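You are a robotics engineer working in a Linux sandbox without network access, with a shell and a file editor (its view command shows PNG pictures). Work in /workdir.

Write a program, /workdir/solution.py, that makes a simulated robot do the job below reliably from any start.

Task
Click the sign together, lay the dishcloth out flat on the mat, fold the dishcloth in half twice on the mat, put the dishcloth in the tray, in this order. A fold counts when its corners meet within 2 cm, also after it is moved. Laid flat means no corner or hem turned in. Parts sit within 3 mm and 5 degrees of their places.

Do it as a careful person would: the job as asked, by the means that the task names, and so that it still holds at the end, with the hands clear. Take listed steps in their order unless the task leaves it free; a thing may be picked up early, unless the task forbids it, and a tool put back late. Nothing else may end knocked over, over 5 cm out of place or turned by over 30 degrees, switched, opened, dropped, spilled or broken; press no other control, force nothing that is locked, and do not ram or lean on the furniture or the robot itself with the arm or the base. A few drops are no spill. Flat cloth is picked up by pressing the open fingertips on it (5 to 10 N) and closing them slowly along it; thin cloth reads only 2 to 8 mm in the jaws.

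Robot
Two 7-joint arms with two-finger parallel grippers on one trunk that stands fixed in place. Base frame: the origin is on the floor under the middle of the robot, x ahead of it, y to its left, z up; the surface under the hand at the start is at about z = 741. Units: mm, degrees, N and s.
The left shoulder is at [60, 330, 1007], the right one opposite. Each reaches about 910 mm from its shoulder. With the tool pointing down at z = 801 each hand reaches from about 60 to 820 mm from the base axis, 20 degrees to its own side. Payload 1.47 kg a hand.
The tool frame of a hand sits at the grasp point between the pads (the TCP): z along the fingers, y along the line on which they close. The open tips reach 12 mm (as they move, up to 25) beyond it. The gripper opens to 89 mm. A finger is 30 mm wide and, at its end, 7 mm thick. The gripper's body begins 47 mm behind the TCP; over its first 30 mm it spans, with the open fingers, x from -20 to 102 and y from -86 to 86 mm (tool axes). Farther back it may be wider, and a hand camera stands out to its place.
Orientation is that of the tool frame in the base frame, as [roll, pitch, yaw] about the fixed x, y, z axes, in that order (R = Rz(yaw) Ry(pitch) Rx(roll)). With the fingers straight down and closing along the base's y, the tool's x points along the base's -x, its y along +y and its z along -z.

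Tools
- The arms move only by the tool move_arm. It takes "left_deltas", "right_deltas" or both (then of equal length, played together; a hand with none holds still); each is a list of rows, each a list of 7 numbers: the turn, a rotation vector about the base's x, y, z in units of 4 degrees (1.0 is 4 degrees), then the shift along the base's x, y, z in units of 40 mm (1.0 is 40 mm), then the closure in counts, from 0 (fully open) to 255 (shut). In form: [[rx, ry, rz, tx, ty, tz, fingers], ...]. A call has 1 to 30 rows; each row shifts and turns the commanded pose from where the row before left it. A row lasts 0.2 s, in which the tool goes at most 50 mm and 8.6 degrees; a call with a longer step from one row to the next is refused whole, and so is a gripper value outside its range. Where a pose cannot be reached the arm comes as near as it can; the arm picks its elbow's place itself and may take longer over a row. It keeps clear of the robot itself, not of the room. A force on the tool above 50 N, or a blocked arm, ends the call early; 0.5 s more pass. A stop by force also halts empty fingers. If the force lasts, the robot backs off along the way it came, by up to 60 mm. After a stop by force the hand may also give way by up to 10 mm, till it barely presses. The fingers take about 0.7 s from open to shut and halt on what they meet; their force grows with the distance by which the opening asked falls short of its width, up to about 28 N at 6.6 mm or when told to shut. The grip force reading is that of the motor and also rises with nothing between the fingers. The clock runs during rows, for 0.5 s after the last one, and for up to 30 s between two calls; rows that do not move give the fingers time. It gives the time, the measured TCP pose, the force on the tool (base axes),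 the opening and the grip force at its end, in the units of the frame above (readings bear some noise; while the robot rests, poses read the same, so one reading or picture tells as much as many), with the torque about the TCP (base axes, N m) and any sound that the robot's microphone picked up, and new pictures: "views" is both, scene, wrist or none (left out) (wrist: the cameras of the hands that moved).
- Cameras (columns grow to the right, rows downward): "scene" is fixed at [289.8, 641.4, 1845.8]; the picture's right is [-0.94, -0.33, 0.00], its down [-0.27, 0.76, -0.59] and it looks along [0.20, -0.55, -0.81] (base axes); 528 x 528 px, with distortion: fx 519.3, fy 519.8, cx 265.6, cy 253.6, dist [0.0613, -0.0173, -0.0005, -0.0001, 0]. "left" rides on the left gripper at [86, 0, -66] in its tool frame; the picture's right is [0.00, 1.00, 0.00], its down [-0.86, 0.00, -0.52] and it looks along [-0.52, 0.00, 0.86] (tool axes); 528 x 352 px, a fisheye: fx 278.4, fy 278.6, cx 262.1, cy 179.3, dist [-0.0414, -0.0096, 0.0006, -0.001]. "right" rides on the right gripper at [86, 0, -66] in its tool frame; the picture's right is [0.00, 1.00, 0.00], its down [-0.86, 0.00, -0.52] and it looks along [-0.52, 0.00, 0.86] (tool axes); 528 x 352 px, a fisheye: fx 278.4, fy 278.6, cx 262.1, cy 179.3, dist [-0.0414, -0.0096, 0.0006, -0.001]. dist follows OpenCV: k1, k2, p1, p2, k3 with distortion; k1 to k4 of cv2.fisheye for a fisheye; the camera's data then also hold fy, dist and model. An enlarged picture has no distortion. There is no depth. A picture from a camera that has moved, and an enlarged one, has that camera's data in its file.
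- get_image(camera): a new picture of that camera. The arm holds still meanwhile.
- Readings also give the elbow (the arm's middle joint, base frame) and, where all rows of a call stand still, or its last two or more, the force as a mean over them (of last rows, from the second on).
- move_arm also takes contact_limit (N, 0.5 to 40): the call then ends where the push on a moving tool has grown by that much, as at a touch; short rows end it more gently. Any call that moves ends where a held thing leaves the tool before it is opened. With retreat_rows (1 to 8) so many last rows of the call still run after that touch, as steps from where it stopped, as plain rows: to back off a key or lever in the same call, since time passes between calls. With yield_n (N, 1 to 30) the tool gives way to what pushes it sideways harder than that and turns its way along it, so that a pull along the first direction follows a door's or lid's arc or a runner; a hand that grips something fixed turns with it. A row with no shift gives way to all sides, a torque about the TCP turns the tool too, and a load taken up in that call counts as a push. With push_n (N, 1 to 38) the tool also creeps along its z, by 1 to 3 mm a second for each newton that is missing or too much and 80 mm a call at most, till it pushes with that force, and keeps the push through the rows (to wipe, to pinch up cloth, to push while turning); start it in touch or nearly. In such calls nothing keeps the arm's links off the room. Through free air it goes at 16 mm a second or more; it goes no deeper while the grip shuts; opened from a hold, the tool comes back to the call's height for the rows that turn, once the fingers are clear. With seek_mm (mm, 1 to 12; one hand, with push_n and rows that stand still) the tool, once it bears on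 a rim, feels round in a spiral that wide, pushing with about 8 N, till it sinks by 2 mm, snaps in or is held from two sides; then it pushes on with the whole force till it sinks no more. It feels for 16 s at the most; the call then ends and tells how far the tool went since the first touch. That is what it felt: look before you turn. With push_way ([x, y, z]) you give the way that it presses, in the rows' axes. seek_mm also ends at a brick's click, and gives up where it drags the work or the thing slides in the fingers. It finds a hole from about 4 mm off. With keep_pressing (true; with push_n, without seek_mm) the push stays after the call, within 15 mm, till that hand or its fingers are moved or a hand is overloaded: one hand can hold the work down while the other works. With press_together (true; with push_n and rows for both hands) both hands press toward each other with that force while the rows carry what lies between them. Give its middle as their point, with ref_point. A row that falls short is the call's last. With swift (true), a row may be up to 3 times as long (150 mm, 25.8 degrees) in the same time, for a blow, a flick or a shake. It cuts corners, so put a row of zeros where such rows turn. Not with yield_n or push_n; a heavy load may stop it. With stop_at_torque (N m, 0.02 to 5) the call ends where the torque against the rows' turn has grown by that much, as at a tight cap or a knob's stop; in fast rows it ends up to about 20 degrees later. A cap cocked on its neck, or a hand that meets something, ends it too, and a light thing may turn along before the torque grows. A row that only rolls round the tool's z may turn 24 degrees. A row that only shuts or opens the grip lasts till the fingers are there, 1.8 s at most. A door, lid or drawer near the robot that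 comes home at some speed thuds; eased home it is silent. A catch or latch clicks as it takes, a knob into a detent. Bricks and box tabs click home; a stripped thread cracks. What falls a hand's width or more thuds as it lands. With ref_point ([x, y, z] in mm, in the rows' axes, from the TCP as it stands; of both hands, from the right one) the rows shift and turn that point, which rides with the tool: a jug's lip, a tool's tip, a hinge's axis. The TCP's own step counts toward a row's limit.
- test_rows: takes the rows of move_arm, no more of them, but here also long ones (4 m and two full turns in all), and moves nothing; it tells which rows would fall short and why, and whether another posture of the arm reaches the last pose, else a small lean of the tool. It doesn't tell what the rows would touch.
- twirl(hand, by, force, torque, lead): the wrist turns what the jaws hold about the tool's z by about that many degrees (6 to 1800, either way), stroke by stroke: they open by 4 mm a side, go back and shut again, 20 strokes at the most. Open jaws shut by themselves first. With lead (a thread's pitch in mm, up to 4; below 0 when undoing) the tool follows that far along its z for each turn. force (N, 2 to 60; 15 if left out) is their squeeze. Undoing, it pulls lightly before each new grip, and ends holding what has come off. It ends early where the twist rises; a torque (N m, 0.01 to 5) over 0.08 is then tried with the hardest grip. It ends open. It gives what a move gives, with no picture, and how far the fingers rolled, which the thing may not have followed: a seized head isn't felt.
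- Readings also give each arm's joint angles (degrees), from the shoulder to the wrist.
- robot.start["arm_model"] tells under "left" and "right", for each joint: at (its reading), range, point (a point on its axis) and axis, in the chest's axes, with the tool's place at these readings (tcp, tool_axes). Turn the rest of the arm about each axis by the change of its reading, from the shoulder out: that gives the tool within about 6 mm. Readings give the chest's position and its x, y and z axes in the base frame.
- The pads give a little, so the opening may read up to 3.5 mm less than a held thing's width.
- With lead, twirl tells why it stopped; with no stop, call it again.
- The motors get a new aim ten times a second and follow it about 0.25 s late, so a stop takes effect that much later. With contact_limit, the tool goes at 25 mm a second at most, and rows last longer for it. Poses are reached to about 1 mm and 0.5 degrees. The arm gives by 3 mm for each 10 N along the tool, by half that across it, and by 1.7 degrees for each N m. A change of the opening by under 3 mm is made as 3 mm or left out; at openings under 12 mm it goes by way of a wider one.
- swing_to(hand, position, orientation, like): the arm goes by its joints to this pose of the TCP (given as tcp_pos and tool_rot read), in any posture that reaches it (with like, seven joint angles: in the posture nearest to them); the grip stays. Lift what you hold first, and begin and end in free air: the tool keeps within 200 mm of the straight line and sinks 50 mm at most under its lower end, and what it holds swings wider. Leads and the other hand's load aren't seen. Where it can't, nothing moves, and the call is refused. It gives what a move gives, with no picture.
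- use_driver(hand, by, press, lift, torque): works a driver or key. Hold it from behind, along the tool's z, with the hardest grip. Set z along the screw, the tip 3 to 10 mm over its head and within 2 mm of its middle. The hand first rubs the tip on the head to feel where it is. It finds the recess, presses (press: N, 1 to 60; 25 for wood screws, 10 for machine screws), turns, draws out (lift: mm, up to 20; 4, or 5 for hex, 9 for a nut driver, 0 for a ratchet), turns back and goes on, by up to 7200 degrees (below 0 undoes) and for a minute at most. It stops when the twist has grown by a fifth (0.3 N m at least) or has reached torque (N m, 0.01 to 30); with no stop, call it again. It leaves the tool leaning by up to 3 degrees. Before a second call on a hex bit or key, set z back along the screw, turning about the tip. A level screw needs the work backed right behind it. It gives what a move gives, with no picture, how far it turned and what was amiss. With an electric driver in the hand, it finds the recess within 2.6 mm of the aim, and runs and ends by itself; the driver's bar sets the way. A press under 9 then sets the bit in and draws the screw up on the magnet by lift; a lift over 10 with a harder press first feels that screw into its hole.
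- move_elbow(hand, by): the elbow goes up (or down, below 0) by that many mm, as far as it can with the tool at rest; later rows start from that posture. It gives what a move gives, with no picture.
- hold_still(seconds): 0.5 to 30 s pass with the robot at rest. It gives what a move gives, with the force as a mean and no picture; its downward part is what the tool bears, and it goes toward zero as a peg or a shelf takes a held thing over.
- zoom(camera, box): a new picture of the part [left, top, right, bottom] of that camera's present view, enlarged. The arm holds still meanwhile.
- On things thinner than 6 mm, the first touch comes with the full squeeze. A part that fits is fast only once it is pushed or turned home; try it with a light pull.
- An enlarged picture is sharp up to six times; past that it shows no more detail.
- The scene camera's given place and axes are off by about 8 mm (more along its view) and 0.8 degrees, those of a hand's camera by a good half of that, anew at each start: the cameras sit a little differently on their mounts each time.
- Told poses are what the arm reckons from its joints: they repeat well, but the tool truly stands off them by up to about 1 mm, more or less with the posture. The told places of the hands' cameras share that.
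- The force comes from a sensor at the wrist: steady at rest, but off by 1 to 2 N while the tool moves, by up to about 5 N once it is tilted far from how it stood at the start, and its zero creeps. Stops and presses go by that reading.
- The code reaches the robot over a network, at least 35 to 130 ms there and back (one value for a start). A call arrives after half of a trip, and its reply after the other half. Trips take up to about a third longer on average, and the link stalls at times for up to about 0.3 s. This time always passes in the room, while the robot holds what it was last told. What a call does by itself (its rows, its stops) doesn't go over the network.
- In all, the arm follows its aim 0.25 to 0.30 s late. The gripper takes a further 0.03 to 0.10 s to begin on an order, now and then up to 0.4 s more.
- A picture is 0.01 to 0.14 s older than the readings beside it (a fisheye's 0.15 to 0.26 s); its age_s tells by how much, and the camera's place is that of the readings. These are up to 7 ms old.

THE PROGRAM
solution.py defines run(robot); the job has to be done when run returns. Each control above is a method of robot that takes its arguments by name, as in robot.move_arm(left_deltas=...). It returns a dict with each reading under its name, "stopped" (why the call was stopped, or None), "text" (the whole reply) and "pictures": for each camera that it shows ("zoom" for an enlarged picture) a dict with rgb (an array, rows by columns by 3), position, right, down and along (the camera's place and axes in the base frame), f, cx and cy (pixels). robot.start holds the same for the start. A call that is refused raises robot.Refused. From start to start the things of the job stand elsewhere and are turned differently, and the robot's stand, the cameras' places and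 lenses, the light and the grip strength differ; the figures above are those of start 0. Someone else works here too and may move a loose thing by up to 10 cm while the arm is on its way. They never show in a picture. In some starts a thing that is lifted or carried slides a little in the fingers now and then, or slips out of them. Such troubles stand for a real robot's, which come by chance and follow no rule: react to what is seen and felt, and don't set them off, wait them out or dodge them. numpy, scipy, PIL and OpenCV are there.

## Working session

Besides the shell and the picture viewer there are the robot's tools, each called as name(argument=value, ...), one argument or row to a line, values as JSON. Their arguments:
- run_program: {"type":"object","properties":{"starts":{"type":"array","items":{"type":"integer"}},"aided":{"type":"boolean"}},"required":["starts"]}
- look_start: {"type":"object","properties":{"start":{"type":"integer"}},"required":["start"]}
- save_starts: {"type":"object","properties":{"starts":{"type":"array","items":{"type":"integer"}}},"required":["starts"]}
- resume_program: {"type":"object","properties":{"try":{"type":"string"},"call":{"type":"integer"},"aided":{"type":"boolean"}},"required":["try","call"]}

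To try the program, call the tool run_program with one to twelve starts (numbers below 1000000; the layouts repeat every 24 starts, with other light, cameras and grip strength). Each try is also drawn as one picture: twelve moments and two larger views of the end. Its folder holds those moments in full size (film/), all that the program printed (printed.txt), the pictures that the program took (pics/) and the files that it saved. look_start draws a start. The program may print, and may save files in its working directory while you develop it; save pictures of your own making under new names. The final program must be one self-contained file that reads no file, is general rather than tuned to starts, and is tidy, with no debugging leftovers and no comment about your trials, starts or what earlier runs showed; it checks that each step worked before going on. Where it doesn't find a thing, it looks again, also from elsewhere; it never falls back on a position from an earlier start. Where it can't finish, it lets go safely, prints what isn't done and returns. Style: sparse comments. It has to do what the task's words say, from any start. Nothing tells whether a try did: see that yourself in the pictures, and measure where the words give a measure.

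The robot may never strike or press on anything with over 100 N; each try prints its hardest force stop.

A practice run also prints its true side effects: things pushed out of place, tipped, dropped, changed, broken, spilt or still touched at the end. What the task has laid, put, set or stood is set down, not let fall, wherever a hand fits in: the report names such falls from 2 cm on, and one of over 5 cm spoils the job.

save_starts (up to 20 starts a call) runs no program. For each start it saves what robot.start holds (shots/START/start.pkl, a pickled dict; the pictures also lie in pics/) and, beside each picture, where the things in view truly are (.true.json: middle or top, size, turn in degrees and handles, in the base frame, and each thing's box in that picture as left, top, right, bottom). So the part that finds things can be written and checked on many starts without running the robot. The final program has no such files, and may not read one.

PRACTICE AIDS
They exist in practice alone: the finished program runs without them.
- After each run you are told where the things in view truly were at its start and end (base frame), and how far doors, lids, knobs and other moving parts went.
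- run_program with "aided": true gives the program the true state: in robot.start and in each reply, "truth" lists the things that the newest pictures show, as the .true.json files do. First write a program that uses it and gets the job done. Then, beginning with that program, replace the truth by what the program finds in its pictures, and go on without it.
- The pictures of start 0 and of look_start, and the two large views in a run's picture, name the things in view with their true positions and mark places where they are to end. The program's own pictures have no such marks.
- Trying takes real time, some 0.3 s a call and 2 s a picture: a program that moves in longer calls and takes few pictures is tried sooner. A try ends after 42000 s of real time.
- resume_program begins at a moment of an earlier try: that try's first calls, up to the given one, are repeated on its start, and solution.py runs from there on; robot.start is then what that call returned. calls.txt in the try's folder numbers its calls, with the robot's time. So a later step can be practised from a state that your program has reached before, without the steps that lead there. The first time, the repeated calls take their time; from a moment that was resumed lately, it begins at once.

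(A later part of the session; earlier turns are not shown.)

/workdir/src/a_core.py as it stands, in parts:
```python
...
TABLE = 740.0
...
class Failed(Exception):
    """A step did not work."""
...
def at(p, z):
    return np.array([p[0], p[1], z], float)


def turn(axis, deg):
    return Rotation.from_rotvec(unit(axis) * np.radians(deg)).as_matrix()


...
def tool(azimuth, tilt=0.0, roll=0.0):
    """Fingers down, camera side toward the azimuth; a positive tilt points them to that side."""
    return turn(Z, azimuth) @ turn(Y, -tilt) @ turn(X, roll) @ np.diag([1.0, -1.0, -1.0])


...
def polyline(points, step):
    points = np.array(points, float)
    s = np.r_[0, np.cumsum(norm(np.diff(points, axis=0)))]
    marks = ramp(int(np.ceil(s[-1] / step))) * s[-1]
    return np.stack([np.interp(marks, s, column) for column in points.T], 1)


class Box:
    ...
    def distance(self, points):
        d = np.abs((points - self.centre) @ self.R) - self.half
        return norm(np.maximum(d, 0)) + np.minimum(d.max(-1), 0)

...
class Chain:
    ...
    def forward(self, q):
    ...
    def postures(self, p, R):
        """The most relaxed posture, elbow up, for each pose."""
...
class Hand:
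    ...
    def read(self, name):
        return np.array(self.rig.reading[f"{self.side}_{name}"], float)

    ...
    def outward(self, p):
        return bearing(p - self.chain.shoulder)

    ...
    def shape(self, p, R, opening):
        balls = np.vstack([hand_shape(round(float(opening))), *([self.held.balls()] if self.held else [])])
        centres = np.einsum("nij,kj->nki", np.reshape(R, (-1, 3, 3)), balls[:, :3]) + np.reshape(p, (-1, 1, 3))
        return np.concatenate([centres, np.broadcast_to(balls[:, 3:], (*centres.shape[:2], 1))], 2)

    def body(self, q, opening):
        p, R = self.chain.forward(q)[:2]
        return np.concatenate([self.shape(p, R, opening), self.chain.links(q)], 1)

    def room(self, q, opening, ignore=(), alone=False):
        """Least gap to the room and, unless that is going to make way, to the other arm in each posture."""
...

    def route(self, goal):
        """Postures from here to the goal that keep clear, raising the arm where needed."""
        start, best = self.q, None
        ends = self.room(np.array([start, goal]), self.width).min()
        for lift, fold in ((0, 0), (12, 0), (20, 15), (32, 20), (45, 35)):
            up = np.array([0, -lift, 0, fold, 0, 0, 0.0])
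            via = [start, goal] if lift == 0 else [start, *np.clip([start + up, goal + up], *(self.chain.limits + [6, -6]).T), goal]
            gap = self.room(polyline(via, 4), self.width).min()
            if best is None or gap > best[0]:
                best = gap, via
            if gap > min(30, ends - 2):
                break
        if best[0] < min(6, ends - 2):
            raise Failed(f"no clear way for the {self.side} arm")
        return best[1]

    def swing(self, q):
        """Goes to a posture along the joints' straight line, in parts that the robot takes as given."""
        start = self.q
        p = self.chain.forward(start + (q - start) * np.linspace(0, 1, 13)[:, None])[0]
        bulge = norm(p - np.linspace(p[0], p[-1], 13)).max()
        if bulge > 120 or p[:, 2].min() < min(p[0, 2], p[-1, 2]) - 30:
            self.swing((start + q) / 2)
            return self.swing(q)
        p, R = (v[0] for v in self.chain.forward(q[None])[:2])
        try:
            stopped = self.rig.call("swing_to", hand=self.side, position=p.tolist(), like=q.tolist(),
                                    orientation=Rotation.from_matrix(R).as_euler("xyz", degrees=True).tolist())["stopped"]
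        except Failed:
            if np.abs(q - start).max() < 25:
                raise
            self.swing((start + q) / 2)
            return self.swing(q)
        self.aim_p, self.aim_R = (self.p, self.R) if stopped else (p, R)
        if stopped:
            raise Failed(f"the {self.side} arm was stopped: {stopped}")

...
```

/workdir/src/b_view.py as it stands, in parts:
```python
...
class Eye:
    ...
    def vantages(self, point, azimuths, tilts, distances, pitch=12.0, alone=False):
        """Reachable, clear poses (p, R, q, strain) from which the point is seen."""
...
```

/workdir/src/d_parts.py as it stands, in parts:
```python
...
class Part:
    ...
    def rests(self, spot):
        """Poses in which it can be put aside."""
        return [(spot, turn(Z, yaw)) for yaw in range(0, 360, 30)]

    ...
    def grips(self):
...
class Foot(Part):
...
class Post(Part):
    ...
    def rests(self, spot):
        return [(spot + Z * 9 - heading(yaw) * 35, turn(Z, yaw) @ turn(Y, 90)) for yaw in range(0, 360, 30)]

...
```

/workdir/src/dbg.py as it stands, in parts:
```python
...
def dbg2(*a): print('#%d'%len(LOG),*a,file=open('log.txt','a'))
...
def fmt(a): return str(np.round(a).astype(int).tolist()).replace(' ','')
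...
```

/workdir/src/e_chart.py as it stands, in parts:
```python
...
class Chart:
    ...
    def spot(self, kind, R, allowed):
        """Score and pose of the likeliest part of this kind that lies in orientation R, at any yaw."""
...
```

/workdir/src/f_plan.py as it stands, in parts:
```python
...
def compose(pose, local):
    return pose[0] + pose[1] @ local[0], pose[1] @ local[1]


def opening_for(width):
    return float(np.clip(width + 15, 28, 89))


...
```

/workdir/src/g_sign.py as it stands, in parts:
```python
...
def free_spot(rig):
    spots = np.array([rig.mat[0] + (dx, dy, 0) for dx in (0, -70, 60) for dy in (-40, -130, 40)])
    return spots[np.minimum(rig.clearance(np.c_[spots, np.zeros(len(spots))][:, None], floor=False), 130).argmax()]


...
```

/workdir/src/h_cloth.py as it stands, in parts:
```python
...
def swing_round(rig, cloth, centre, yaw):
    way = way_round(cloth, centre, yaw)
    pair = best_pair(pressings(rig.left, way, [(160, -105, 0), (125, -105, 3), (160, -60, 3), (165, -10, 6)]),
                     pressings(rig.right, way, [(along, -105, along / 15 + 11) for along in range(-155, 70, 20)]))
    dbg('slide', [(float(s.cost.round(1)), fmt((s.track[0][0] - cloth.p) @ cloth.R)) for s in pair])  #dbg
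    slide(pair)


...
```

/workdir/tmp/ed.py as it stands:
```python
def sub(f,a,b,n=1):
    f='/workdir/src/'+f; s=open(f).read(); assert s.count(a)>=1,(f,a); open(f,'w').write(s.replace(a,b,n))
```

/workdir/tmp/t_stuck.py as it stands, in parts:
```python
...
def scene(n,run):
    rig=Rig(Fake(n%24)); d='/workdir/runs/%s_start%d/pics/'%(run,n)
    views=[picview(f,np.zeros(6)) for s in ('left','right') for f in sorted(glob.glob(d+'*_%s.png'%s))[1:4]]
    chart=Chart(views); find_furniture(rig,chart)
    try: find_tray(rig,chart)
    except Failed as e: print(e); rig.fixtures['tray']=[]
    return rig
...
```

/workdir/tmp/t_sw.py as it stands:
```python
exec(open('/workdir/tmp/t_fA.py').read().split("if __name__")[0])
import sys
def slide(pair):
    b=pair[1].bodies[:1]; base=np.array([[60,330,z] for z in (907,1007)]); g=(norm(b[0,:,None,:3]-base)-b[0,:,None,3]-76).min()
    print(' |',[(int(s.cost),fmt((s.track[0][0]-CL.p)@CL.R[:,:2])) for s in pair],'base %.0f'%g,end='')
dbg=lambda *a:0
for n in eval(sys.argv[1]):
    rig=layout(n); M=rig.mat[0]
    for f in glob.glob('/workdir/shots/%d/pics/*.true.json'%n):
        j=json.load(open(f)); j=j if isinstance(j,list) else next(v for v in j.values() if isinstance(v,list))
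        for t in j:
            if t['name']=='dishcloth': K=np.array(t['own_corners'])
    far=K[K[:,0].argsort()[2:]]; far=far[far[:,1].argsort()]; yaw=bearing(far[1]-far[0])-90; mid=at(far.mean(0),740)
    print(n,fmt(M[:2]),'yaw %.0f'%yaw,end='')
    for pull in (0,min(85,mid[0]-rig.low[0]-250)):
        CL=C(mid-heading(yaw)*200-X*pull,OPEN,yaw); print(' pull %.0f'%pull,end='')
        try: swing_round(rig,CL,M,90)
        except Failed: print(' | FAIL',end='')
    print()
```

```bash
cd /workdir; cat tmp/lib.py tmp/t_side.py tmp/t_stuck.py tmp/ed.py; ls tmp | head -150
```

```text
import glob,pickle
exec(''.join(open(f).read() for f in sorted(glob.glob('/workdir/src/[a-z]_*.py')))+open('/workdir/src/dbg.py').read())
class Fake:
    def __init__(s,n): s.start=pickle.load(open(f'/workdir/shots/{n}/start.pkl','rb'))
def survey(n):
    d=glob.glob(f'/workdir/runs/04[45]_start{n+24}/out.pkl')[0]; o=pickle.load(open(d,'rb'))
    T={}
    for t in o.pop('truth'): T.setdefault(t['name'],[]).append(t)
    return {k:View(*v) for k,v in o.items()},T
def save(name,ims,cols,W=1600):
    ims=[np.clip(i,0,255).astype(np.uint8) for i in ims]; ims=[cv2.cvtColor(i,cv2.COLOR_GRAY2RGB) if i.ndim==2 else i for i in ims]
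    h=max(i.shape[0] for i in ims); w=max(i.shape[1] for i in ims); out=np.zeros((h*((len(ims)+cols-1)//cols),w*cols,3),np.uint8)
    for k,i in enumerate(ims): out[h*(k//cols):,w*(k%cols):][:i.shape[0],:i.shape[1]]=i
    if out.shape[1]>W: out=cv2.resize(out,(W,out.shape[0]*W//out.shape[1]),interpolation=cv2.INTER_AREA)
    cv2.imwrite('/workdir/tmp/'+name,out[...,::-1])
def closeups(n):
    o=pickle.load(open(f'/workdir/runs/046_start{n}/out.pkl','rb')); return {k:View(*v) for k,v in o.items()}
def overlay(v,pieces,hidden=None,g=.6,sp=1.5):
    im=(255*(v.rgb/255)**g).astype(np.uint8).copy()
    pts,nr=outline(v,pieces,hidden or [],sp)
    for u in v.project(pts): cv2.circle(im,tuple((u*8).round().astype(int).tolist()),9,(255,255,0),-1,shift=3)
    return im
def dark(v): return -np.log(cv2.GaussianBlur(v.rgb[...,2],(0,0),.8)+12)
import json
def picview(f,mount,width=89):
    j=json.load(open(f[:-3]+'json')); pic={k:(np.array(v) if not isinstance(v,str) else v) for k,v in j.items()}; pic['rgb']=cv2.imread(f)[...,::-1]
    A=np.array([j[k] for k in ('right','down','along')]); R=A.T@np.array([[0,1,0],[-cos(31.1),0,-sin(31.1)],[-sin(31.1),0,cos(31.1)]])
    return View(pic,pic['position']-R@[86,0,-66],R,width,np.array(mount))
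def unpack(t):
    pic=dict(t[0]); pic['rgb']=cv2.imdecode(pic['rgb'],1); return View(pic,*t[1:])
KINDS={'foot':Foot,'post':Post,'frame':Frame,'card':Card,'clip':Clip}
def dataset(pat='runs/06[01]_start*/data.pkl'):
    for f in sorted(glob.glob(pat)):
        o=pickle.load(open(f,'rb')); rig=Rig(Fake(0)); st=o['state']; rig.mat,rig.low,rig.high=st['mat'],st['low'],st['high']
        rig.fixtures={k:[Box(*b) for b in v] for k,v in st['fixtures'].items()}
        rig.parts=[KINDS[n](*pose) for n,pose in st['parts'] if n!='post']+[true_part(t) for t in o['truth'].get('sign post',[])]
        yield int(f.split('start')[1].split('/')[0]),rig,o
exec(open('/workdir/tmp/t_stuck.py').read().split("if __name__")[0])
def side(kind,c,yaw):
    R=turn(Z,yaw)@turn(X,90); q=kind(Z*0,R); return kind(np.array(c,float)-q.centre,R)
def why(rig,part,seat):
    grips=part.grips(); print(part.name,len(grips))
    for hand in rig.hands:
        c=effort(hand,grips,[part.pose])[:,0]; ok=[g for g,k in zip(grips,c) if np.isfinite(k)]
        print(hand.side,[(g.width,round(k),fmt(compose(part.pose,g.take)[1][:,2]*10)) for g,k in zip(grips,c) if np.isfinite(k)])
        rests=part.rests(free_spot(rig)); print('  rests',effort(hand,ok,rests,part).min(1).round() if ok else '')
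if __name__=='__main__':
  rig=scene(92,'132'); foot=Foot(at((664,51),740),turn(Z,-90)); clip=side(Clip,(708,418,746),80); rig.parts=[foot,clip]; why(rig,clip,None)
  rig=scene(87,'132'); foot=Foot(at((665,100),740),turn(Z,-90)); fr=side(Frame,(789,-155,750),122); rig.parts=[foot,fr]; why(rig,fr,None)
exec(open('/workdir/tmp/lib.py').read())
dbg2=lambda *a:0
def scene(n,run):
    rig=Rig(Fake(n%24)); d='/workdir/runs/%s_start%d/pics/'%(run,n)
    views=[picview(f,np.zeros(6)) for s in ('left','right') for f in sorted(glob.glob(d+'*_%s.png'%s))[1:4]]
    chart=Chart(views); find_furniture(rig,chart)
    try: find_tray(rig,chart)
    except Failed as e: print(e); rig.fixtures['tray']=[]
    return rig
def lying(p,yaw): R=turn(Z,yaw)@turn(Y,90); return Post(at(p,749)-R[:,2]*35.5,R)
if __name__=='__main__':
  for n,post,others in ((92,lying((790,-133),11),[Frame(at((681,-186),740),turn(Z,-6))]),(93,lying((733,-127),-174),[Frame(at((787,-276),740),turn(Z,92))])):
    rig=scene(n,'128'); foot=Foot(at((665,50),740),turn(Z,-90)); rig.parts=[foot,post]+others
    print(n,[(b.centre.round(),bearing(b.R[:,1]).round()) for b in rig.fixtures['leaflet']], 'gap',rig.clearance(np.c_[post.pieces()[0],np.zeros(48)],[post],False))
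    grips=post.grips(); hand=rig.right; out=[]
    for g in grips:
        p,R=compose(post.pose,g.take); balls=hand.shape(p+np.outer((0,.4,1),Z*HOVER),np.tile(R,(3,1,1)),opening_for(g.width)); above=balls[0,:,2]-balls[0,:,3]-TABLE
        out.append((rig.clearance(balls,[post],False).min().round(1),above.min().round(1),hand.chain.postures(p,R)[1][0].round(1),g.width,fmt(R[:,2]*100),fmt(R[:,0]*100)))
    for o in sorted(out,reverse=True)[:8]: print('  ',*o)
    c=effort(hand,grips,[post.pose])[:,0]; print(np.sort(c)[:8])
def sub(f,a,b,n=1):
    f='/workdir/src/'+f; s=open(f).read(); assert s.count(a)>=1,(f,a); open(f,'w').write(s.replace(a,b,n))
a.png
b.png
ba.pkl
ba.py
cal.py
coll.py
design.py
dims.py
e1.py
ed.py
fish.py
i_fold_book.py
lib.py
log.txt
matposts.pkl
mont.py
o1.txt
o2.txt
rect.py
scenes0.png
scenes1.png
scenes2.png
scenes3.png
summ.py
t.py
t2.py
t3.py
t4.py
t5.py
t_book.py
t_cart.py
t_dbg.py
t_f2.py
t_f2b.py
t_fA.py
t_fB.py
t_mesh.py
t_side.py
t_stuck.py
t_stuck2.py
t_sw.py
t_swing.py
t_swing2.py
t_tray.py
t_tray2.py
t_way.py
tcov.py
tdet.py
tmat.py
tplan.py
tput.py
trec.py
tslide.py
tsur.py
```

```bash
cd /workdir; cat > tmp/t_route.py <<'P'
exec(open('/workdir/tmp/t_stuck.py').read().split("if __name__")[0])
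def setq(rig,hand,q):
    r=dict(rig.reading); p,R=(v[0] for v in hand.chain.forward(q[None])[:2]); s=hand.side
    r[s+'_joint angles']=q; r[s+'_tcp_pos']=p; r[s+'_tool_rot']=Rotation.from_matrix(R).as_euler('xyz',degrees=True); rig.reading=r
def parkq(hand):
    p=np.array([330,hand.sign*600,1010.]); return hand.chain.postures(p,tool(hand.outward(p)))[0][0]
def blame(hand,qs):
    rig=hand.rig; mine=hand.body(qs,89); out={}
    for name,boxes in dict(rig.fixtures,trunk=[rig.trunk]).items():
        if boxes: out[name]=min((b.distance(mine[...,:3])-mine[...,3]).min() for b in boxes).round()
    out['floor']=(mine[...,2]-mine[...,3]-TABLE).min().round(); out['all']=hand.room(qs,89).min().round(); return {k:int(v) for k,v in out.items()}
if __name__=='__main__':
    rig=scene(85,'132'); print(rig.mat)
    for h in rig.hands: setq(rig,h,parkq(h)); print(h.q.round())
    hand=rig.left; place=rig.mat[0]+Y*350+Y*80
    spots=hand.eye.vantages(place,(0,hand.outward(place)),(31,40,50),(400,),12)
    for s in sorted(spots,key=lambda spot: spot[3] + 10 * spot[1][2, 2] + 4 * abs(spot[1][1, 0])):
        print(s[0].round(),s[2].round(),s[3].round(1),blame(hand,s[2][None]),blame(hand,polyline([s[2],parkq(hand)],4)))
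P
python tmp/t_route.py; sed -n 345,362p runs/132_start85/calls.txt | cut -c1-330
```

```text
(array([392., -46., 741.]), np.float64(0.0))
[-45. -18.   0. 128.  -0.  70.   0.]
[-45. -18.  -0. 128.   0.  70.   0.]
[ 269.  384. 1032.] [-19. -89.  -5. 168.   5.  72. -21.] 1.7 {'leaflet': 462, 'carton': 909, 'tray': 616, 'trunk': 36, 'floor': 91, 'all': 36} {'leaflet': 435, 'carton': 913, 'tray': 616, 'trunk': -11, 'floor': 91, 'all': -11}
[ 271.  364. 1032.] [ -9. -92.   0. 168.  -0.  72.   0.] 2.0 {'leaflet': 452, 'carton': 883, 'tray': 616, 'trunk': 70, 'floor': 91, 'all': 70} {'leaflet': 424, 'carton': 886, 'tray': 616, 'trunk': 0, 'floor': 91, 'all': 0}
[184. 350. 976.] [153. -98.  15. 172. -11. 153. 146.] 4.7 {'leaflet': 394, 'carton': 915, 'tray': 616, 'trunk': 86, 'floor': 91, 'all': 86} {'leaflet': 350, 'carton': 787, 'tray': 531, 'trunk': -34, 'floor': 91, 'all': -34}
[181. 384. 976.] [-145.  -95.  -11.  175.   29.  137. -126.] 5.3 {'leaflet': 386, 'carton': 692, 'tray': 453, 'trunk': 67, 'floor': 91, 'all': 67} {'leaflet': 395, 'carton': 692, 'tray': 446, 'trunk': -72, 'floor': 91, 'all': -72}
345 519.5 s move_arm
346 521.1 s move_arm
347 523.5 s swing_to
348 526.7 s swing_to
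349 527.9 s move_arm
350 530.1 s swing_to
351 532.2 s swing_to
352 533.6 s hold_still
353 533.7 s zoom
354 536.8 s swing_to
355 538.9 s swing_to
356 540.4 s hold_still
357 540.5 s get_image
358 541.5 s move_arm
359 542.9 s hold_still
360 543.0 s get_image
361 544.2 s move_arm
362 545.6 s hold_still
```

```bash
cd /workdir; cat > tmp/e1.py <<'P'
exec(open('/workdir/tmp/ed.py').read())
s=open('/workdir/src/a_core.py').read()
a=s.index('    def route(self, goal):'); b=s.index('    def swing(self, q):')
s=s[:a]+'''    def routes(self, goal):
        """Ways to the goal in joint space: straight, with the arm raised, with the base turning apart, and by detours."""
        start, base = self.q, np.arange(7) == 0
        ups = [np.array([0, -lift, 0, fold, 0, 0, 0.0]) for lift, fold in ((12, 0), (20, 15), (32, 20), (45, 35))]
        detours = (start + goal) / 2 + np.random.default_rng(0).normal(size=(80, 7)) * np.linspace(12, 40, 80)[:, None]
        vias = [[start + up, goal + up] for up in ups] + [[via] for via in (np.where(base, start, goal), np.where(base, goal, start), *detours)]
        return [[start, goal]] + [[start, *np.clip(via, *(self.chain.limits + [6, -6]).T), goal] for via in vias]

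    def route(self, goal):
        """The first way that keeps well clear, or else the clearest."""
        ends, best = self.room(np.array([self.q, goal]), self.width).min(), (-np.inf, None)
        for i, via in enumerate(self.routes(goal)):
            gap = self.room(polyline(via, 4), self.width).min()
            if gap > best[0]:
                best = gap, via
            if best[0] > min(30 if i < 4 else 15, ends - 2):
                break
        if best[0] < min(6, ends - 2):
            dbg2('route', self.q.round(), goal.round(), self.other.q.round(), best[0], ends)  #dbg
            raise Failed(f"no clear way for the {self.side} arm")
        return best[1]

'''+s[b:]
open('/workdir/src/a_core.py','w').write(s)
sub('dbg.py','sh=3,','sh=8,')
sub('h_cloth.py','range(-155, 70, 20)','range(-135, 70, 20)')
P
python tmp/e1.py; cat >> tmp/t_route.py <<'P'
    import time
    for s in spots:
        setq(rig,hand,s[2]); t=time.time()
        try: r=hand.route(parkq(hand)); print([fmt(v) for v in r],hand.room(polyline(r,4),89).min().round(),round(time.time()-t,2))
        except Failed as e: print(e,time.time()-t)
P
python tmp/t_route.py | tail -4; python tmp/t_sw.py "range(24)" 2>&1 | tail -26
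```

```text
['[-19,-89,-5,168,5,72,-21]', '[-19,-18,0,128,0,70,0]', '[-45,-18,0,128,0,70,0]'] 35.0 0.08
['[-145,-95,-11,175,29,137,-126]', '[-145,-18,0,128,0,70,0]', '[-45,-18,0,128,0,70,0]'] 54.0 0.16
['[-9,-92,0,168,0,72,0]', '[-9,-18,0,128,0,70,0]', '[-45,-18,0,128,0,70,0]'] 64.0 0.09
['[153,-98,15,172,-11,153,146]', '[44,-100,-21,173,-6,105,109]', '[-45,-18,0,128,0,70,0]'] 37.0 0.87
0 [490,-98] yaw -21 pull 0 | [(6, '[165,-10]'), (6, '[-75,-105]')] base 194 pull 85 | [(11, '[166,-54]'), (12, '[5,-105]')] base 204
1 [490,2] yaw -1 pull 0 | [(0, '[160,-105]'), (3, '[-115,-105]')] base 176 pull 85 | [(6, '[165,-10]'), (7, '[-55,-105]')] base 158
2 [492,-100] yaw -4 pull 0 | [(0, '[160,-105]'), (4, '[-95,-105]')] base 213 pull 85 | [(6, '[165,-10]'), (10, '[-15,-105]')] base 212
3 [440,-146] yaw 4 pull 0 | [(0, '[160,-105]'), (3, '[-115,-105]')] base 203 pull 85 | [(3, '[160,-60]'), (9, '[-35,-105]')] base 194
4 [438,-148] yaw -17 pull 0 | [(3, '[160,-60]'), (6, '[-75,-105]')] base 143 pull 85 | [(8, '[166,-99]'), (12, '[5,-105]')] base 148
5 [440,-48] yaw 13 pull 0 | [(0, '[160,-105]'), (3, '[-135,-105]')] base 147 pull 85 | [(6, '[165,-10]'), (8, '[-35,-105]')] base 148
6 [440,54] yaw -9 pull 0 | [(0, '[160,-105]'), (7, '[-95,-105]')] base 118 pull 85 | [(3, '[160,-60]'), (18, '[-15,-114]')] base 126
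7 [390,-48] yaw -19 pull 0 | [(3, '[160,-60]'), (11, '[-75,-105]')] base 77 pull 85 | [(9, '[166,-99]'), (16, '[5,-105]')] base 77
8 [440,2] yaw -21 pull 0 | [(6, '[165,-10]'), (8, '[-75,-105]')] base 126 pull 85 | [(8, '[166,-99]'), (12, '[5,-105]')] base 127
9 [440,-148] yaw 2 pull 0 | [(1, '[160,-105]'), (2, '[-135,-105]')] base 196 pull 85 | [(0, '[160,-105]'), (5, '[-95,-105]')] base 152
10 [490,-48] yaw 7 pull 0 | [(0, '[160,-105]'), (2, '[-135,-105]')] base 185 pull 85 | [(6, '[165,-10]'), (7, '[-55,-105]')] base 176
11 [440,52] yaw -14 pull 0 | [(0, '[160,-105]'), (18, '[-55,-114]')] base 112 pull 85 | [(3, '[160,-60]'), (24, '[5,-114]')] base 89
12 [440,-50] yaw -7 pull 0 | [(3, '[160,-60]'), (6, '[-75,-105]')] base 144 pull 84 | [(8, '[166,-99]'), (12, '[5,-105]')] base 145
13 [390,-50] yaw -14 pull 0 | [(3, '[160,-60]'), (10, '[-75,-105]')] base 86 pull 85 | [(0, '[160,-105]'), (24, '[-15,-114]')] base 87
14 [540,-50] yaw -23 pull 0 | [(0, '[160,-105]'), (16, '[-61,-111]')] base 170 pull 85 | [(0, '[160,-105]'), (22, '[-1,-111]')] base 156
15 [440,0] yaw 24 pull 0 | [(0, '[160,-105]'), (2, '[-135,-105]')] base 203 pull 85 | [(0, '[160,-105]'), (3, '[-135,-105]')] base 135
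16 [490,-100] yaw -4 pull 0 | [(0, '[160,-105]'), (3, '[-115,-105]')] base 207 pull 85 | [(6, '[165,-10]'), (8, '[-35,-105]')] base 206
17 [440,0] yaw -3 pull 0 | [(3, '[160,-60]'), (7, '[-75,-105]')] base 128 pull 80 | [(8, '[166,-99]'), (12, '[5,-105]')] base 129
18 [490,50] yaw 6 pull 0 | [(0, '[160,-105]'), (12, '[-115,-114]')] base 162 pull 85 | [(0, '[160,-105]'), (21, '[-41,-111]')] base 104
19 [490,50] yaw 11 pull 0 | [(3, '[160,-60]'), (11, '[-135,-114]')] base 177 pull 85 | [(0, '[160,-105]'), (15, '[-75,-114]')] base 152
20 [440,-50] yaw 3 pull 0 | [(0, '[160,-105]'), (4, '[-115,-105]')] base 133 pull 85 | [(6, '[165,-10]'), (10, '[-35,-105]')] base 126
21 [440,-50] yaw 20 pull 0 | [(0, '[160,-105]'), (2, '[-135,-105]')] base 145 pull 85 | [(0, '[160,-105]'), (9, '[-75,-105]')] base 111
22 [440,0] yaw -9 pull 0 | [(0, '[160,-105]'), (7, '[-95,-105]')] base 115 pull 85 | [(0, '[160,-105]'), (18, '[-15,-114]')] base 128
23 [490,-50] yaw 7 pull 0 | [(1, '[160,-105]'), (3, '[-115,-105]')] base 228 pull 85 | [(6, '[165,-10]'), (8, '[-35,-105]')] base 218
```

```bash
cd /workdir; grep -E "open|slide|square|strip|quarter|tray|place|scoop|pinch" runs/132_start91/log.txt | cut -c1-220; for n in 84 86 88 89 90 94 95; do echo $n; grep -E "^#[0-9]+ (open|slide|square|strip|quarter|tray) " runs/132_start$n/log.txt | grep -v sure| cut -c1-200; done
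```

```text
#23 tray sure 0.78 [ 546. -314.  740.] -9.0
#88 tray sure 0.83 [ 550. -318.  740.] -9.5
#364 open [[-231,512,-33],[-192,236,0],[204,311,0],[148,587,0]]
#364 open m0.88 a0.90 yaw 11 at [-16,410] warp 5 err 8
#364 slide [(0.1, '[160,-105,24]'), (6.0, '[-155,-105,24]')]
#384 open [[122,-170,1],[-153,-182,1],[-136,220,1],[143,210,1]]
#384 open m0.93 a0.97 yaw 87 at [0,22] warp 12 err 8
#384 square (1, 0) [[-9,-22],[1,5],[-6,4],[-3,-14]]
#403 open [[-131,-200,1],[-138,202,1],[140,212,1],[147,-180,3]]
#403 open m0.94 a0.97 yaw 91 at [8,12] warp 6 err 6
#409 tray sure 0.88 [ 550. -320.  740.] -9.5
#409 place [30,50,0] 93
#423 pinch [2.3, 2.3]
#439 strip [[69,246,0],[68,253,1],[88,-140,6],[86,-156,2]]
#439 strip m0.93 a0.98 yaw 92 B-T left,right [-1,-7] [3,-16]
#451 scoop 7.2 5.7
#457 open [[1,-3,-2],[26,24,-2],[17,12,15]] y190
#467 tray sure 0.88 [ 550. -320.  740.] -9.5
#478 quarter [[75,214,1],[76,218,3],[50,241,0],[59,230,17]]
#478 quarter m0.96 a1.02 yaw 94 [[1,-4,-2],[24,25,-3],[16,13,14]] SPREAD 37
#489 scoop 11.8 10.6
#504 tray sure 0.68 [ 552. -320.  740.] -9.5
#505 tray [[106,-267,16],[104,-264,23],[93,-256,34],[110,-265,23]]
#505 tray m0.90 a0.96 yaw 85 [[-2,-3,-7],[12,7,11],[-6,0,0]] SPREAD 25
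84
#372 open [[-211,237,-146],[-199,509,-116],[80,461,0],[47,182,1]]
#372 open m0.60 a0.62 yaw -6 at [-132,342] warp 3 err 135
#372 slide [(0.2, '[160,-105,24]'), (18.9, '[-15,-114,28]')]
#393 open [[93,-204,1],[-182,-153,0],[-132,208,1],[147,192,1]]
#393 open m0.85 a0.92 yaw 81 at [-6,16] warp 24 err 15
#393 square (1, 0) [[7,-45],[8,6],[-4,23],[-48,-40]]
#414 open [[-130,-202,1],[-136,201,1],[141,203,1],[141,-196,1]]
#414 open m0.93 a0.97 yaw 91 at [8,10] warp 3 err 8
#446 strip [[65,215,1],[65,218,3],[90,-182,3],[87,-187,2]]
#446 strip m0.93 a0.99 yaw 94 B-T left,right [0,-3] [3,-5]
#460 open [[0,-3,-2],[5,8,0],[8,1,14]] y189
#481 quarter [[65,192,1],[65,195,3],[61,202,3],[55,207,11]]
#481 quarter m0.95 a1.00 yaw 96 [[0,-3,-2],[3,7,0],[9,13,8]] SPREAD 21
#507 tray [[89,-297,18],[87,-294,23],[89,-295,25],[88,-293,32]]
#507 tray m0.87 a0.94 yaw 96 [[-2,-3,-5],[-2,-1,2],[-1,1,9]] SPREAD 15
86
#523 open [[-207,311,-153],[-204,570,-44],[119,406,0],[11,150,1]]
#523 open m0.66 a0.67 yaw -22 at [-116,354] warp 9 err 148
#523 slide [(0.4, '[160,-105,24]'), (21.6, '[-1,-111,28]')]
#545 open [[76,-199,1],[-194,-120,0],[-94,228,1],[148,192,1]]
#545 open m0.77 a0.87 yaw 74 at [0,32] warp 32 err 12
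#545 slide [(0.4, '[160,-105,24]'), (0.7, '[-155,-105,24]')]
#566 open [[-147,-195,1],[-109,205,1],[98,193,1],[134,-204,1]]
#566 open m0.81 a0.90 yaw 88 at [4,2] warp 14 err 56
#566 square (2, 3) [[3,-4],[26,10],[-1,27],[-3,-7]]
#586 open [[-146,-195,1],[-140,203,1],[133,204,1],[135,-193,1]]
#586 open m0.92 a0.96 yaw 90 at [-2,10] warp 3 err 4
#620 strip [[0,202,1],[-1,208,2],[77,-186,3],[74,-191,2]]
#620 strip m0.92 a0.99 yaw 102 B-T left,right [0,-6] [4,-4]
#633 open [[1,-6,-1],[8,-3,2],[10,-14,17]] y201
#654 quarter [[0,198,1],[0,203,2],[-5,200,4],[-12,205,12]]
#654 quarter m0.96 a1.02 yaw 104 [[1,-5,-1],[6,-2,2],[11,5,10]] SPREAD 18
#678 tray [[106,-333,17],[104,-329,26],[109,-336,17],[108,-334,25]]
#678 tray m0.88 a0.95 yaw 100 [[-1,-4,-9],[-4,-8,-9],[-3,-6,-1]] SPREAD 12
88
#451 open [[-206,225,-110],[-205,504,-93],[104,475,0],[87,197,1]]
#451 open m0.67 a0.69 yaw -3 at [-102,344] warp 5 err 104
#451 slide [(6.2, '[165,-10,24]'), (8.8, '[-35,-105,24]')]
#472 open [[112,-206,1],[-168,-184,1],[-138,206,1],[138,195,1]]
#472 open m0.91 a0.95 yaw 86 at [-8,6] warp 4 err 4
#472 square (1, 0) [[7,-25],[6,-1],[-7,2],[-14,-24]]
#496 open [[-137,-202,1],[-141,199,1],[136,204,1],[140,-195,1]]
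#496 open m0.93 a0.97 yaw 90 at [4,6] warp 3 err 4
#530 strip [[41,206,1],[42,210,3],[114,-183,3],[111,-191,2]]
#530 strip m0.93 a0.99 yaw 100 B-T left,right [2,-4] [4,-7]
#547 open [[2,-3,-2],[8,-1,1],[11,-14,18]] y203
#567 quarter [[41,202,1],[41,206,3],[35,204,4],[28,209,12]]
#567 quarter m0.95 a1.01 yaw 102 [[1,-4,-2],[6,-1,1],[12,6,9]] SPREAD 18
#592 tray [[137,-308,34],[134,-307,39],[135,-313,31],[136,-313,35]]
#592 tray m0.91 a0.97 yaw 100 [[-3,-2,-5],[0,-6,-8],[-1,-6,-4]] SPREAD 10
89
#389 open [[-210,483,-52],[-212,204,-67],[129,176,1],[144,457,0]]
#389 open m0.75 a0.77 yaw -2 at [-66,324] warp 8 err 61
#389 slide [(3.1, '[160,-60,24]'), (7.4, '[-75,-105,24]')]
#409 open [[124,-201,1],[-156,-191,1],[-139,206,1],[138,198,1]]
#409 open m0.93 a0.97 yaw 88 at [-4,8] warp 4 err 5
#439 strip [[74,200,1],[73,203,3],[85,-197,3],[81,-204,2]]
#439 strip m0.92 a0.99 yaw 90 B-T left,right [-1,-3] [4,-7]
#455 open [[-1,-3,-2],[5,7,11],[30,-72,15]] y194
#473 quarter [[79,223,1],[78,227,3],[74,235,11],[64,233,13]]
#473 quarter m0.90 a0.95 yaw 90 [[-1,-4,-2],[4,8,8],[14,6,10]] SPREAD 22
#497 tray [[77,-317,21],[74,-314,26],[67,-312,29],[71,-317,24]]
#497 tray m0.88 a0.95 yaw 95 [[-3,-3,-5],[7,3,3],[3,-3,-2]] SPREAD 14
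90
#341 open [[-221,524,-45],[-222,244,-15],[174,278,0],[147,558,0]]
#341 open m0.83 a0.85 yaw 4 at [-36,398] warp 6 err 26
#341 slide [(0.1, '[160,-105,24]'), (12.4, '[-115,-114,28]')]
#362 open [[136,-196,1],[-145,-200,1],[-143,203,1],[136,203,1]]
#362 open m0.94 a0.97 yaw 90 at [0,6] warp 4 err 4
#392 strip [[62,204,1],[60,209,1],[97,-190,3],[94,-198,2]]
#392 strip m0.94 a0.99 yaw 94 B-T left,right [-2,-5] [4,-8]
#411 open [[-2,-5,-1],[0,4,1],[5,1,11]] y197
#432 quarter [[56,220,1],[54,225,2],[54,228,3],[49,229,11]]
#432 quarter m0.95 a1.00 yaw 98 [[-1,-5,-1],[0,3,1],[4,5,9]] SPREAD 15
#456 tray [[85,-325,18],[82,-322,24],[78,-324,25],[80,-324,25]]
#456 tray m0.90 a0.96 yaw 98 [[-3,-3,-6],[4,-1,1],[2,-2,1]] SPREAD 10
94
#377 open [[-213,513,-10],[-217,235,-55],[136,166,1],[180,444,0]]
#377 open m0.82 a0.84 yaw -10 at [-38,334] warp 9 err 42
#377 slide [(6.7, '[165,-10,24]'), (7.6, '[-75,-105,24]')]
#397 open [[125,-203,1],[-156,-195,1],[-142,201,1],[134,197,1]]
#397 open m0.93 a0.96 yaw 88 at [-4,4] warp 3 err 5
#430 strip [[50,205,1],[50,209,3],[106,-189,3],[101,-195,2]]
#430 strip m0.93 a0.99 yaw 98 B-T left,right [1,-4] [6,-5]
#445 open [[0,-3,-2],[8,0,1],[14,-13,17]] y202
#466 quarter [[52,201,1],[52,204,3],[44,203,4],[36,209,10]]
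#466 quarter m0.96 a1.02 yaw 100 [[1,-3,-2],[8,0,1],[15,8,7]] SPREAD 20
#490 tray [[130,-312,28],[127,-309,36],[131,-317,26],[136,-316,27]]
#490 tray m0.91 a0.97 yaw 94 [[-3,-3,-8],[-3,-8,-10],[-8,-8,-9]] SPREAD 15
95
#405 open [[-206,159,-105],[-206,440,-128],[67,468,2],[92,189,1]]
#405 open m0.64 a0.66 yaw 6 at [-116,310] warp 4 err 123
#405 slide [(6.2, '[165,-10,24]'), (8.8, '[-35,-105,24]')]
#425 open [[118,-207,1],[-162,-186,1],[-138,199,3],[140,193,1]]
#425 open m0.91 a0.96 yaw 86 at [-4,4] warp 7 err 5
#425 square (1, 0) [[8,-20],[4,2],[0,2],[-11,-21]]
#445 open [[-136,-206,1],[-138,196,3],[138,199,1],[140,-201,1]]
#445 open m0.94 a0.98 yaw 90 at [6,4] warp 4 err 3
#477 strip [[76,201,1],[75,206,2],[80,-196,3],[77,-202,2]]
#477 strip m0.94 a0.99 yaw 90 B-T left,right [-1,-5] [3,-6]
#491 open [[-1,-4,-1],[8,-1,2],[11,-17,17]] y201
#512 quarter [[77,201,1],[76,205,2],[68,204,4],[62,204,12]]
#512 quarter m0.96 a1.02 yaw 92 [[-1,-4,-1],[8,-1,2],[14,0,10]] SPREAD 19
#536 tray [[76,-323,33],[73,-321,38],[76,-331,27],[78,-332,29]]
#536 tray m0.89 a0.95 yaw 92 [[-3,-2,-5],[-3,-10,-11],[-5,-11,-9]] SPREAD 15
```

```bash
cd /workdir; cat > tmp/t_side2.py <<'P'
exec(open('/workdir/tmp/t_side.py').read().split("if __name__")[0].replace('if __name__','if 0 and'))
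P
cat > tmp/t_side2.py <<'P'
exec(open('/workdir/tmp/t_stuck.py').read().split("if __name__")[0])
def side(kind,c,yaw):
    R=turn(Z,yaw)@turn(X,90); q=kind(Z*0,R); return kind(np.array(c,float)-q.centre,R)
def geo(hand,g,pose,hold):
    p,R=compose(pose,g.hold if hold else g.take); b=hand.shape(p,R,opening_for(g.width))[0]; ab=b[:,2]-b[:,3]-TABLE
    return 'lean %4.0f low %5.1f big %5.1f'%(np.degrees(np.arctan2(R[2,0],-R[2,2])),ab.min(),ab[b[:,3]>8].min())
if __name__=='__main__':
  rig=scene(92,'132'); foot=Foot(at((664,51),740),turn(Z,-90))
  for part in (side(Clip,(708,418,746),80),side(Frame,(689,-155,750),122)):
    rig.parts=[foot,part]; rest=part.rests(free_spot(rig))[0]
    for g in part.grips():
        if abs(g.take[1][0,1])>.9 and g.take[1][0,1]>0 and g.take[0][0]>=-1: print(part.name,g.width,geo(rig.left,g,part.pose,0),'|',geo(rig.left,g,rest,1))
P
python tmp/t_side2.py
```

```text
clip 70 lean  -60 low -35.7 big -35.7 | lean -150 low -249.9 big -249.9
clip 70 lean  -50 low -14.2 big -14.2 | lean -140 low -224.4 big -224.4
clip 70 lean  -40 low   6.0 big   7.4 | lean -130 low -192.9 big -192.9
clip 70 lean  -30 low   6.3 big  28.3 | lean -120 low -156.5 big -156.5
clip 70 lean  -20 low   6.3 big  42.3 | lean -110 low -118.7 big -118.7
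clip 70 lean  -10 low   6.1 big  42.7 | lean -100 low -106.6 big -106.6
clip 70 lean   -0 low   5.6 big  41.6 | lean  -90 low -91.0 big -91.0
clip 70 lean   10 low   6.1 big  42.7 | lean  -80 low -75.0 big -75.0
clip 70 lean   20 low   6.3 big  42.3 | lean  -70 low -56.5 big -56.5
clip 70 lean   30 low   6.3 big  40.4 | lean  -60 low -36.1 big -36.1
clip 70 lean   40 low   6.0 big  36.9 | lean  -50 low -14.5 big -14.5
clip 70 lean   50 low   5.5 big  32.1 | lean  -40 low   6.3 big   7.7
clip 70 lean   60 low   4.8 big  22.0 | lean  -30 low   7.7 big  29.8
frame 9 lean  -60 low -33.2 big -33.2 | lean -150 low -230.1 big -230.1
frame 9 lean  -50 low -11.0 big -11.0 | lean -140 low -204.1 big -204.1
frame 9 lean  -40 low   3.4 big  11.2 | lean -130 low -172.1 big -172.1
frame 9 lean  -30 low   3.3 big  32.7 | lean -120 low -135.0 big -135.0
frame 9 lean  -20 low   3.0 big  39.0 | lean -110 low -96.4 big -96.4
frame 9 lean  -10 low   2.6 big  39.3 | lean -100 low -83.4 big -83.4
frame 9 lean    0 low   2.1 big  38.1 | lean  -90 low -67.0 big -67.0
frame 9 lean   10 low   2.6 big  39.3 | lean  -80 low -50.1 big -50.1
frame 9 lean   20 low   3.0 big  39.0 | lean  -70 low -30.8 big -30.8
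frame 9 lean   30 low   3.3 big  37.4 | lean  -60 low  -9.7 big  -9.7
frame 9 lean   40 low   3.4 big  34.3 | lean  -50 low  12.6 big  12.6
frame 9 lean   50 low   3.3 big  29.9 | lean  -40 low  27.6 big  35.4
frame 9 lean   60 low   3.1 big  24.3 | lean  -30 low  28.6 big  58.0
```

```bash
cd /workdir; sed -n '/#177/,/#300/p' runs/132_start93/log.txt | cut -c1-200 | grep -v "^#[0-9]*      " | head -70; ls runs/132_start93 runs/132_start93/film | head -40 | tr '\n' ' '
```

```text
#177 FAILED the right arm was stopped: stopped (right hand): the held thing left the tool; the commanded pose is now the measured one < swing go click_in mount build_sign
#177 FAILED the post slipped out of the fingers < still_held mount build_sign do_sign run
#207 near cloth post 200.0 False
#207  rec m54 post True [0.63 1.   1.   0.62 0.61 0.86 0.72 0.72 0.51] [716.  34. 750.]
#207 PLAN post left False
#213   meas m54 post sup 0.93 [714.9  35.5 750.2] d [-1.1  1.2  0.7] [-0.   0.   1.3]
#216 FAILED the post was not gripped < pick mount build_sign do_sign run
#223 near cloth post 200.0 False
#223  rec m64 post True [0.66 1.   1.   0.65 0.64 0.86 0.69 0.69 0.63] [716.  35. 750.]
#223 PLAN post left False
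#229   meas m64 post sup 0.93 [714.6  35.3 750.4] d [-1.4  0.5  0.8] [-0.   0.   1.1]
#232 FAILED the post was not gripped < pick mount build_sign do_sign run
#239 near cloth post 200.0 False
#239  rec m74 post True [0.66 1.   1.   0.62 0.61 0.85 0.7  0.69 0.59] [716.  35. 750.]
#239 PLAN post left False
#243   meas m74 post sup 0.93 [714.6  35.4 750.2] d [-1.3  0.8  0.6] [-0.   0.   1.1]
#246 FAILED the post was not gripped < pick mount build_sign do_sign run
#253 near cloth post 200.0 False
#253  rec m84 post True [0.68 1.   1.   0.63 0.64 0.84 0.69 0.69 0.42] [716.  35. 750.]
#253 PLAN post left False
#257   meas m84 post sup 0.95 [714.7  35.  749.9] d [-1.2  0.4  0.4] [-0.   0.   1.1]
#260 FAILED the post was not gripped < pick mount build_sign do_sign run
#266 near cloth post 200.0 False
#266  rec m94 post True [0.65 1.   1.   0.63 0.6  0.84 0.7  0.7  0.62] [716.  34. 750.]
#266 PLAN post left False
#270   meas m94 post sup 0.93 [714.6  35.5 750.2] d [-1.5  1.1  0.7] [-0.   0.   1.1]
#275 FAILED the left hand did not arrive: stopped in row 3 (left hand): the held thing left the tool; the commanded pose is now the measured one < move pick mount build_sign do_sign
#276 FAILED the post slipped out of the fingers < still_held mount build_sign do_sign run
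#303  rec m104 post False [0.36 0.36 0.36 0.44 0.15 0.38 0.38 0.37 0.  ] [ 807. -174.  749.]
#306  rec m104 post False [] [ 807. -174.  749.]
#312  rec m113 post False [0.3  0.35 0.36 0.36 0.12 0.36 0.34 0.25 0.13] [ 807. -174.  749.]
#316  rec m113 post False [] [285.  62. 749.]
#320  rec m122 post False [0.2  0.38 0.4  0.43 0.44 0.44 0.34 0.4  0.47] [285.  62. 749.]
#324  rec m131 post False [0.36 0.36 0.36 0.36 0.36 0.36 0.36 0.36 0.35] [285.  62. 749.]
#333 cover [[-232,504,-58],[-174,240,0],[206,372,0],[110,636,0]]
#333 cover m0.87 a0.89 yaw 20 at [-25,436] warp 5 err 30
#368  rec m131 post False [] [ 289. -430.  749.]
#368 FAILED no clear way for the right arm < route go inspect take_stock locate
runs/132_start93: calls.txt film film.png log.txt m000.jpg m001.jpg m002.jpg m003.jpg m004.jpg m005.jpg m006.jpg m007.jpg m008.jpg m009.jpg m010.jpg m011.jpg m012.jpg m013.jpg m014.jpg m015.jpg m016.jpg m017.jpg m018.jpg m019.jpg m020.jpg m021.jpg m022.jpg m023.jpg m024.jpg m025.jpg m026.jpg m027.jpg m028.jpg m029.jpg m030.jpg m031.jpg m032.jpg m033.jpg m034.jpg 
```

```bash
cd /workdir; ls runs/132_start93/pics | grep png | sed -n '60,125p' | tr '\n' ' '; cat pk.sh; sed -n '200,217p' runs/132_start93/calls.txt | tr '\n' ';'
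```

```text
280_zoom.png 290_left.png 291_zoom.png 295_zoom.png 304_left.png 305_zoom.png 309_zoom.png 322_left.png 325_left.png 328_left.png 334_right.png 337_right.png 340_right.png 343_right.png 344_zoom.png 347_right.png 353_right.png 354_zoom.png 358_left.png 361_left.png 362_zoom.png 366_left.png 367_zoom.png 370_left.png 375_right.png 376_scene.png 390_left.png 394_left.png 397_left.png 403_right.png 406_right.png 409_right.png 412_right.png #!/bin/bash
# pk.sh cols glob... : last matching picture(s) of each run
cd /workdir; rm -f tmp/a.png; python3 - "$@" <<'P'
import sys,glob,cv2,numpy as np
exec(open('tmp/lib.py').read().split('def save')[1].split('def closeups')[0].join(['def save','']))
cols,W,sl,pat=int(sys.argv[1]),int(sys.argv[2]),sys.argv[3],sys.argv[4]; ims=[]
for d in sys.argv[5:]:
    for f in eval('sorted(glob.glob(d+"/pics/"+pat))[%s]'%sl):
        im=np.uint8(255*(cv2.imread(f)[...,::-1]/255)**.8).copy(); cv2.putText(im,d.split('start')[-1]+' '+f.split('/')[-1][:-4],(5,22),0,.7,(255,0,255),2); ims.append(im)
save('a.png',ims,cols,W)
P
200 314.5 s hold_still;201 314.6 s get_image;202 318.2 s swing_to;203 320.6 s swing_to;204 322.9 s swing_to;205 324.3 s hold_still;206 324.4 s get_image;207 324.8 s zoom;208 331.1 s move_arm;209 332.2 s swing_to;210 334.5 s swing_to;211 336.4 s swing_to;212 337.9 s hold_still;213 338.0 s zoom;214 339.9 s move_arm;215 342.1 s move_arm;216 343.2 s move_arm;217 344.5 s move_arm;
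```

```bash
cd /workdir; rm -f tmp/a.png; python - <<'P'
import cv2,glob,numpy as np
fs=[f for f in sorted(glob.glob('runs/132_start93/pics/*.png')) if 195<=int(f.split('/')[-1][:3])<=214]
print(fs)
ims=[cv2.resize(np.uint8(255*(cv2.imread(f)/255)**.7),(528,528) if 'zoom' in f else (792,528)) for f in fs[-3:]]
cv2.imwrite('tmp/a.png',np.hstack(ims)[:,:1900])
P
```

```text
['runs/132_start93/pics/195_zoom.png', 'runs/132_start93/pics/200_zoom.png']
```

View /workdir/tmp/a.png

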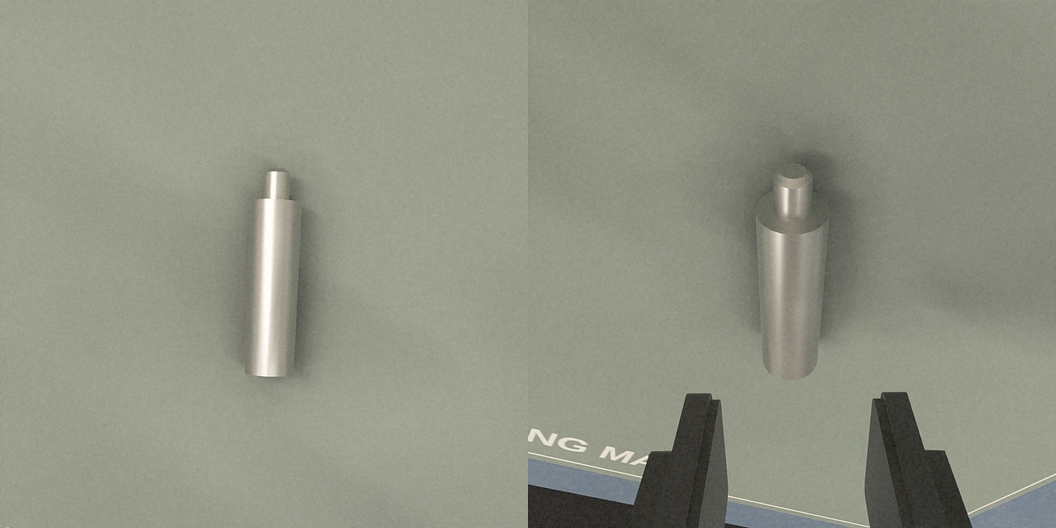

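```bash
cd /workdir; rm -f tmp/a.png; python - <<'P'
import cv2,glob,numpy as np
ims=[cv2.imread('runs/132_start93/m%03d.jpg'%i) for i in (46,54,94)]
cv2.imwrite('tmp/a.png',np.hstack(ims))
P
```

```text
(no output)
```

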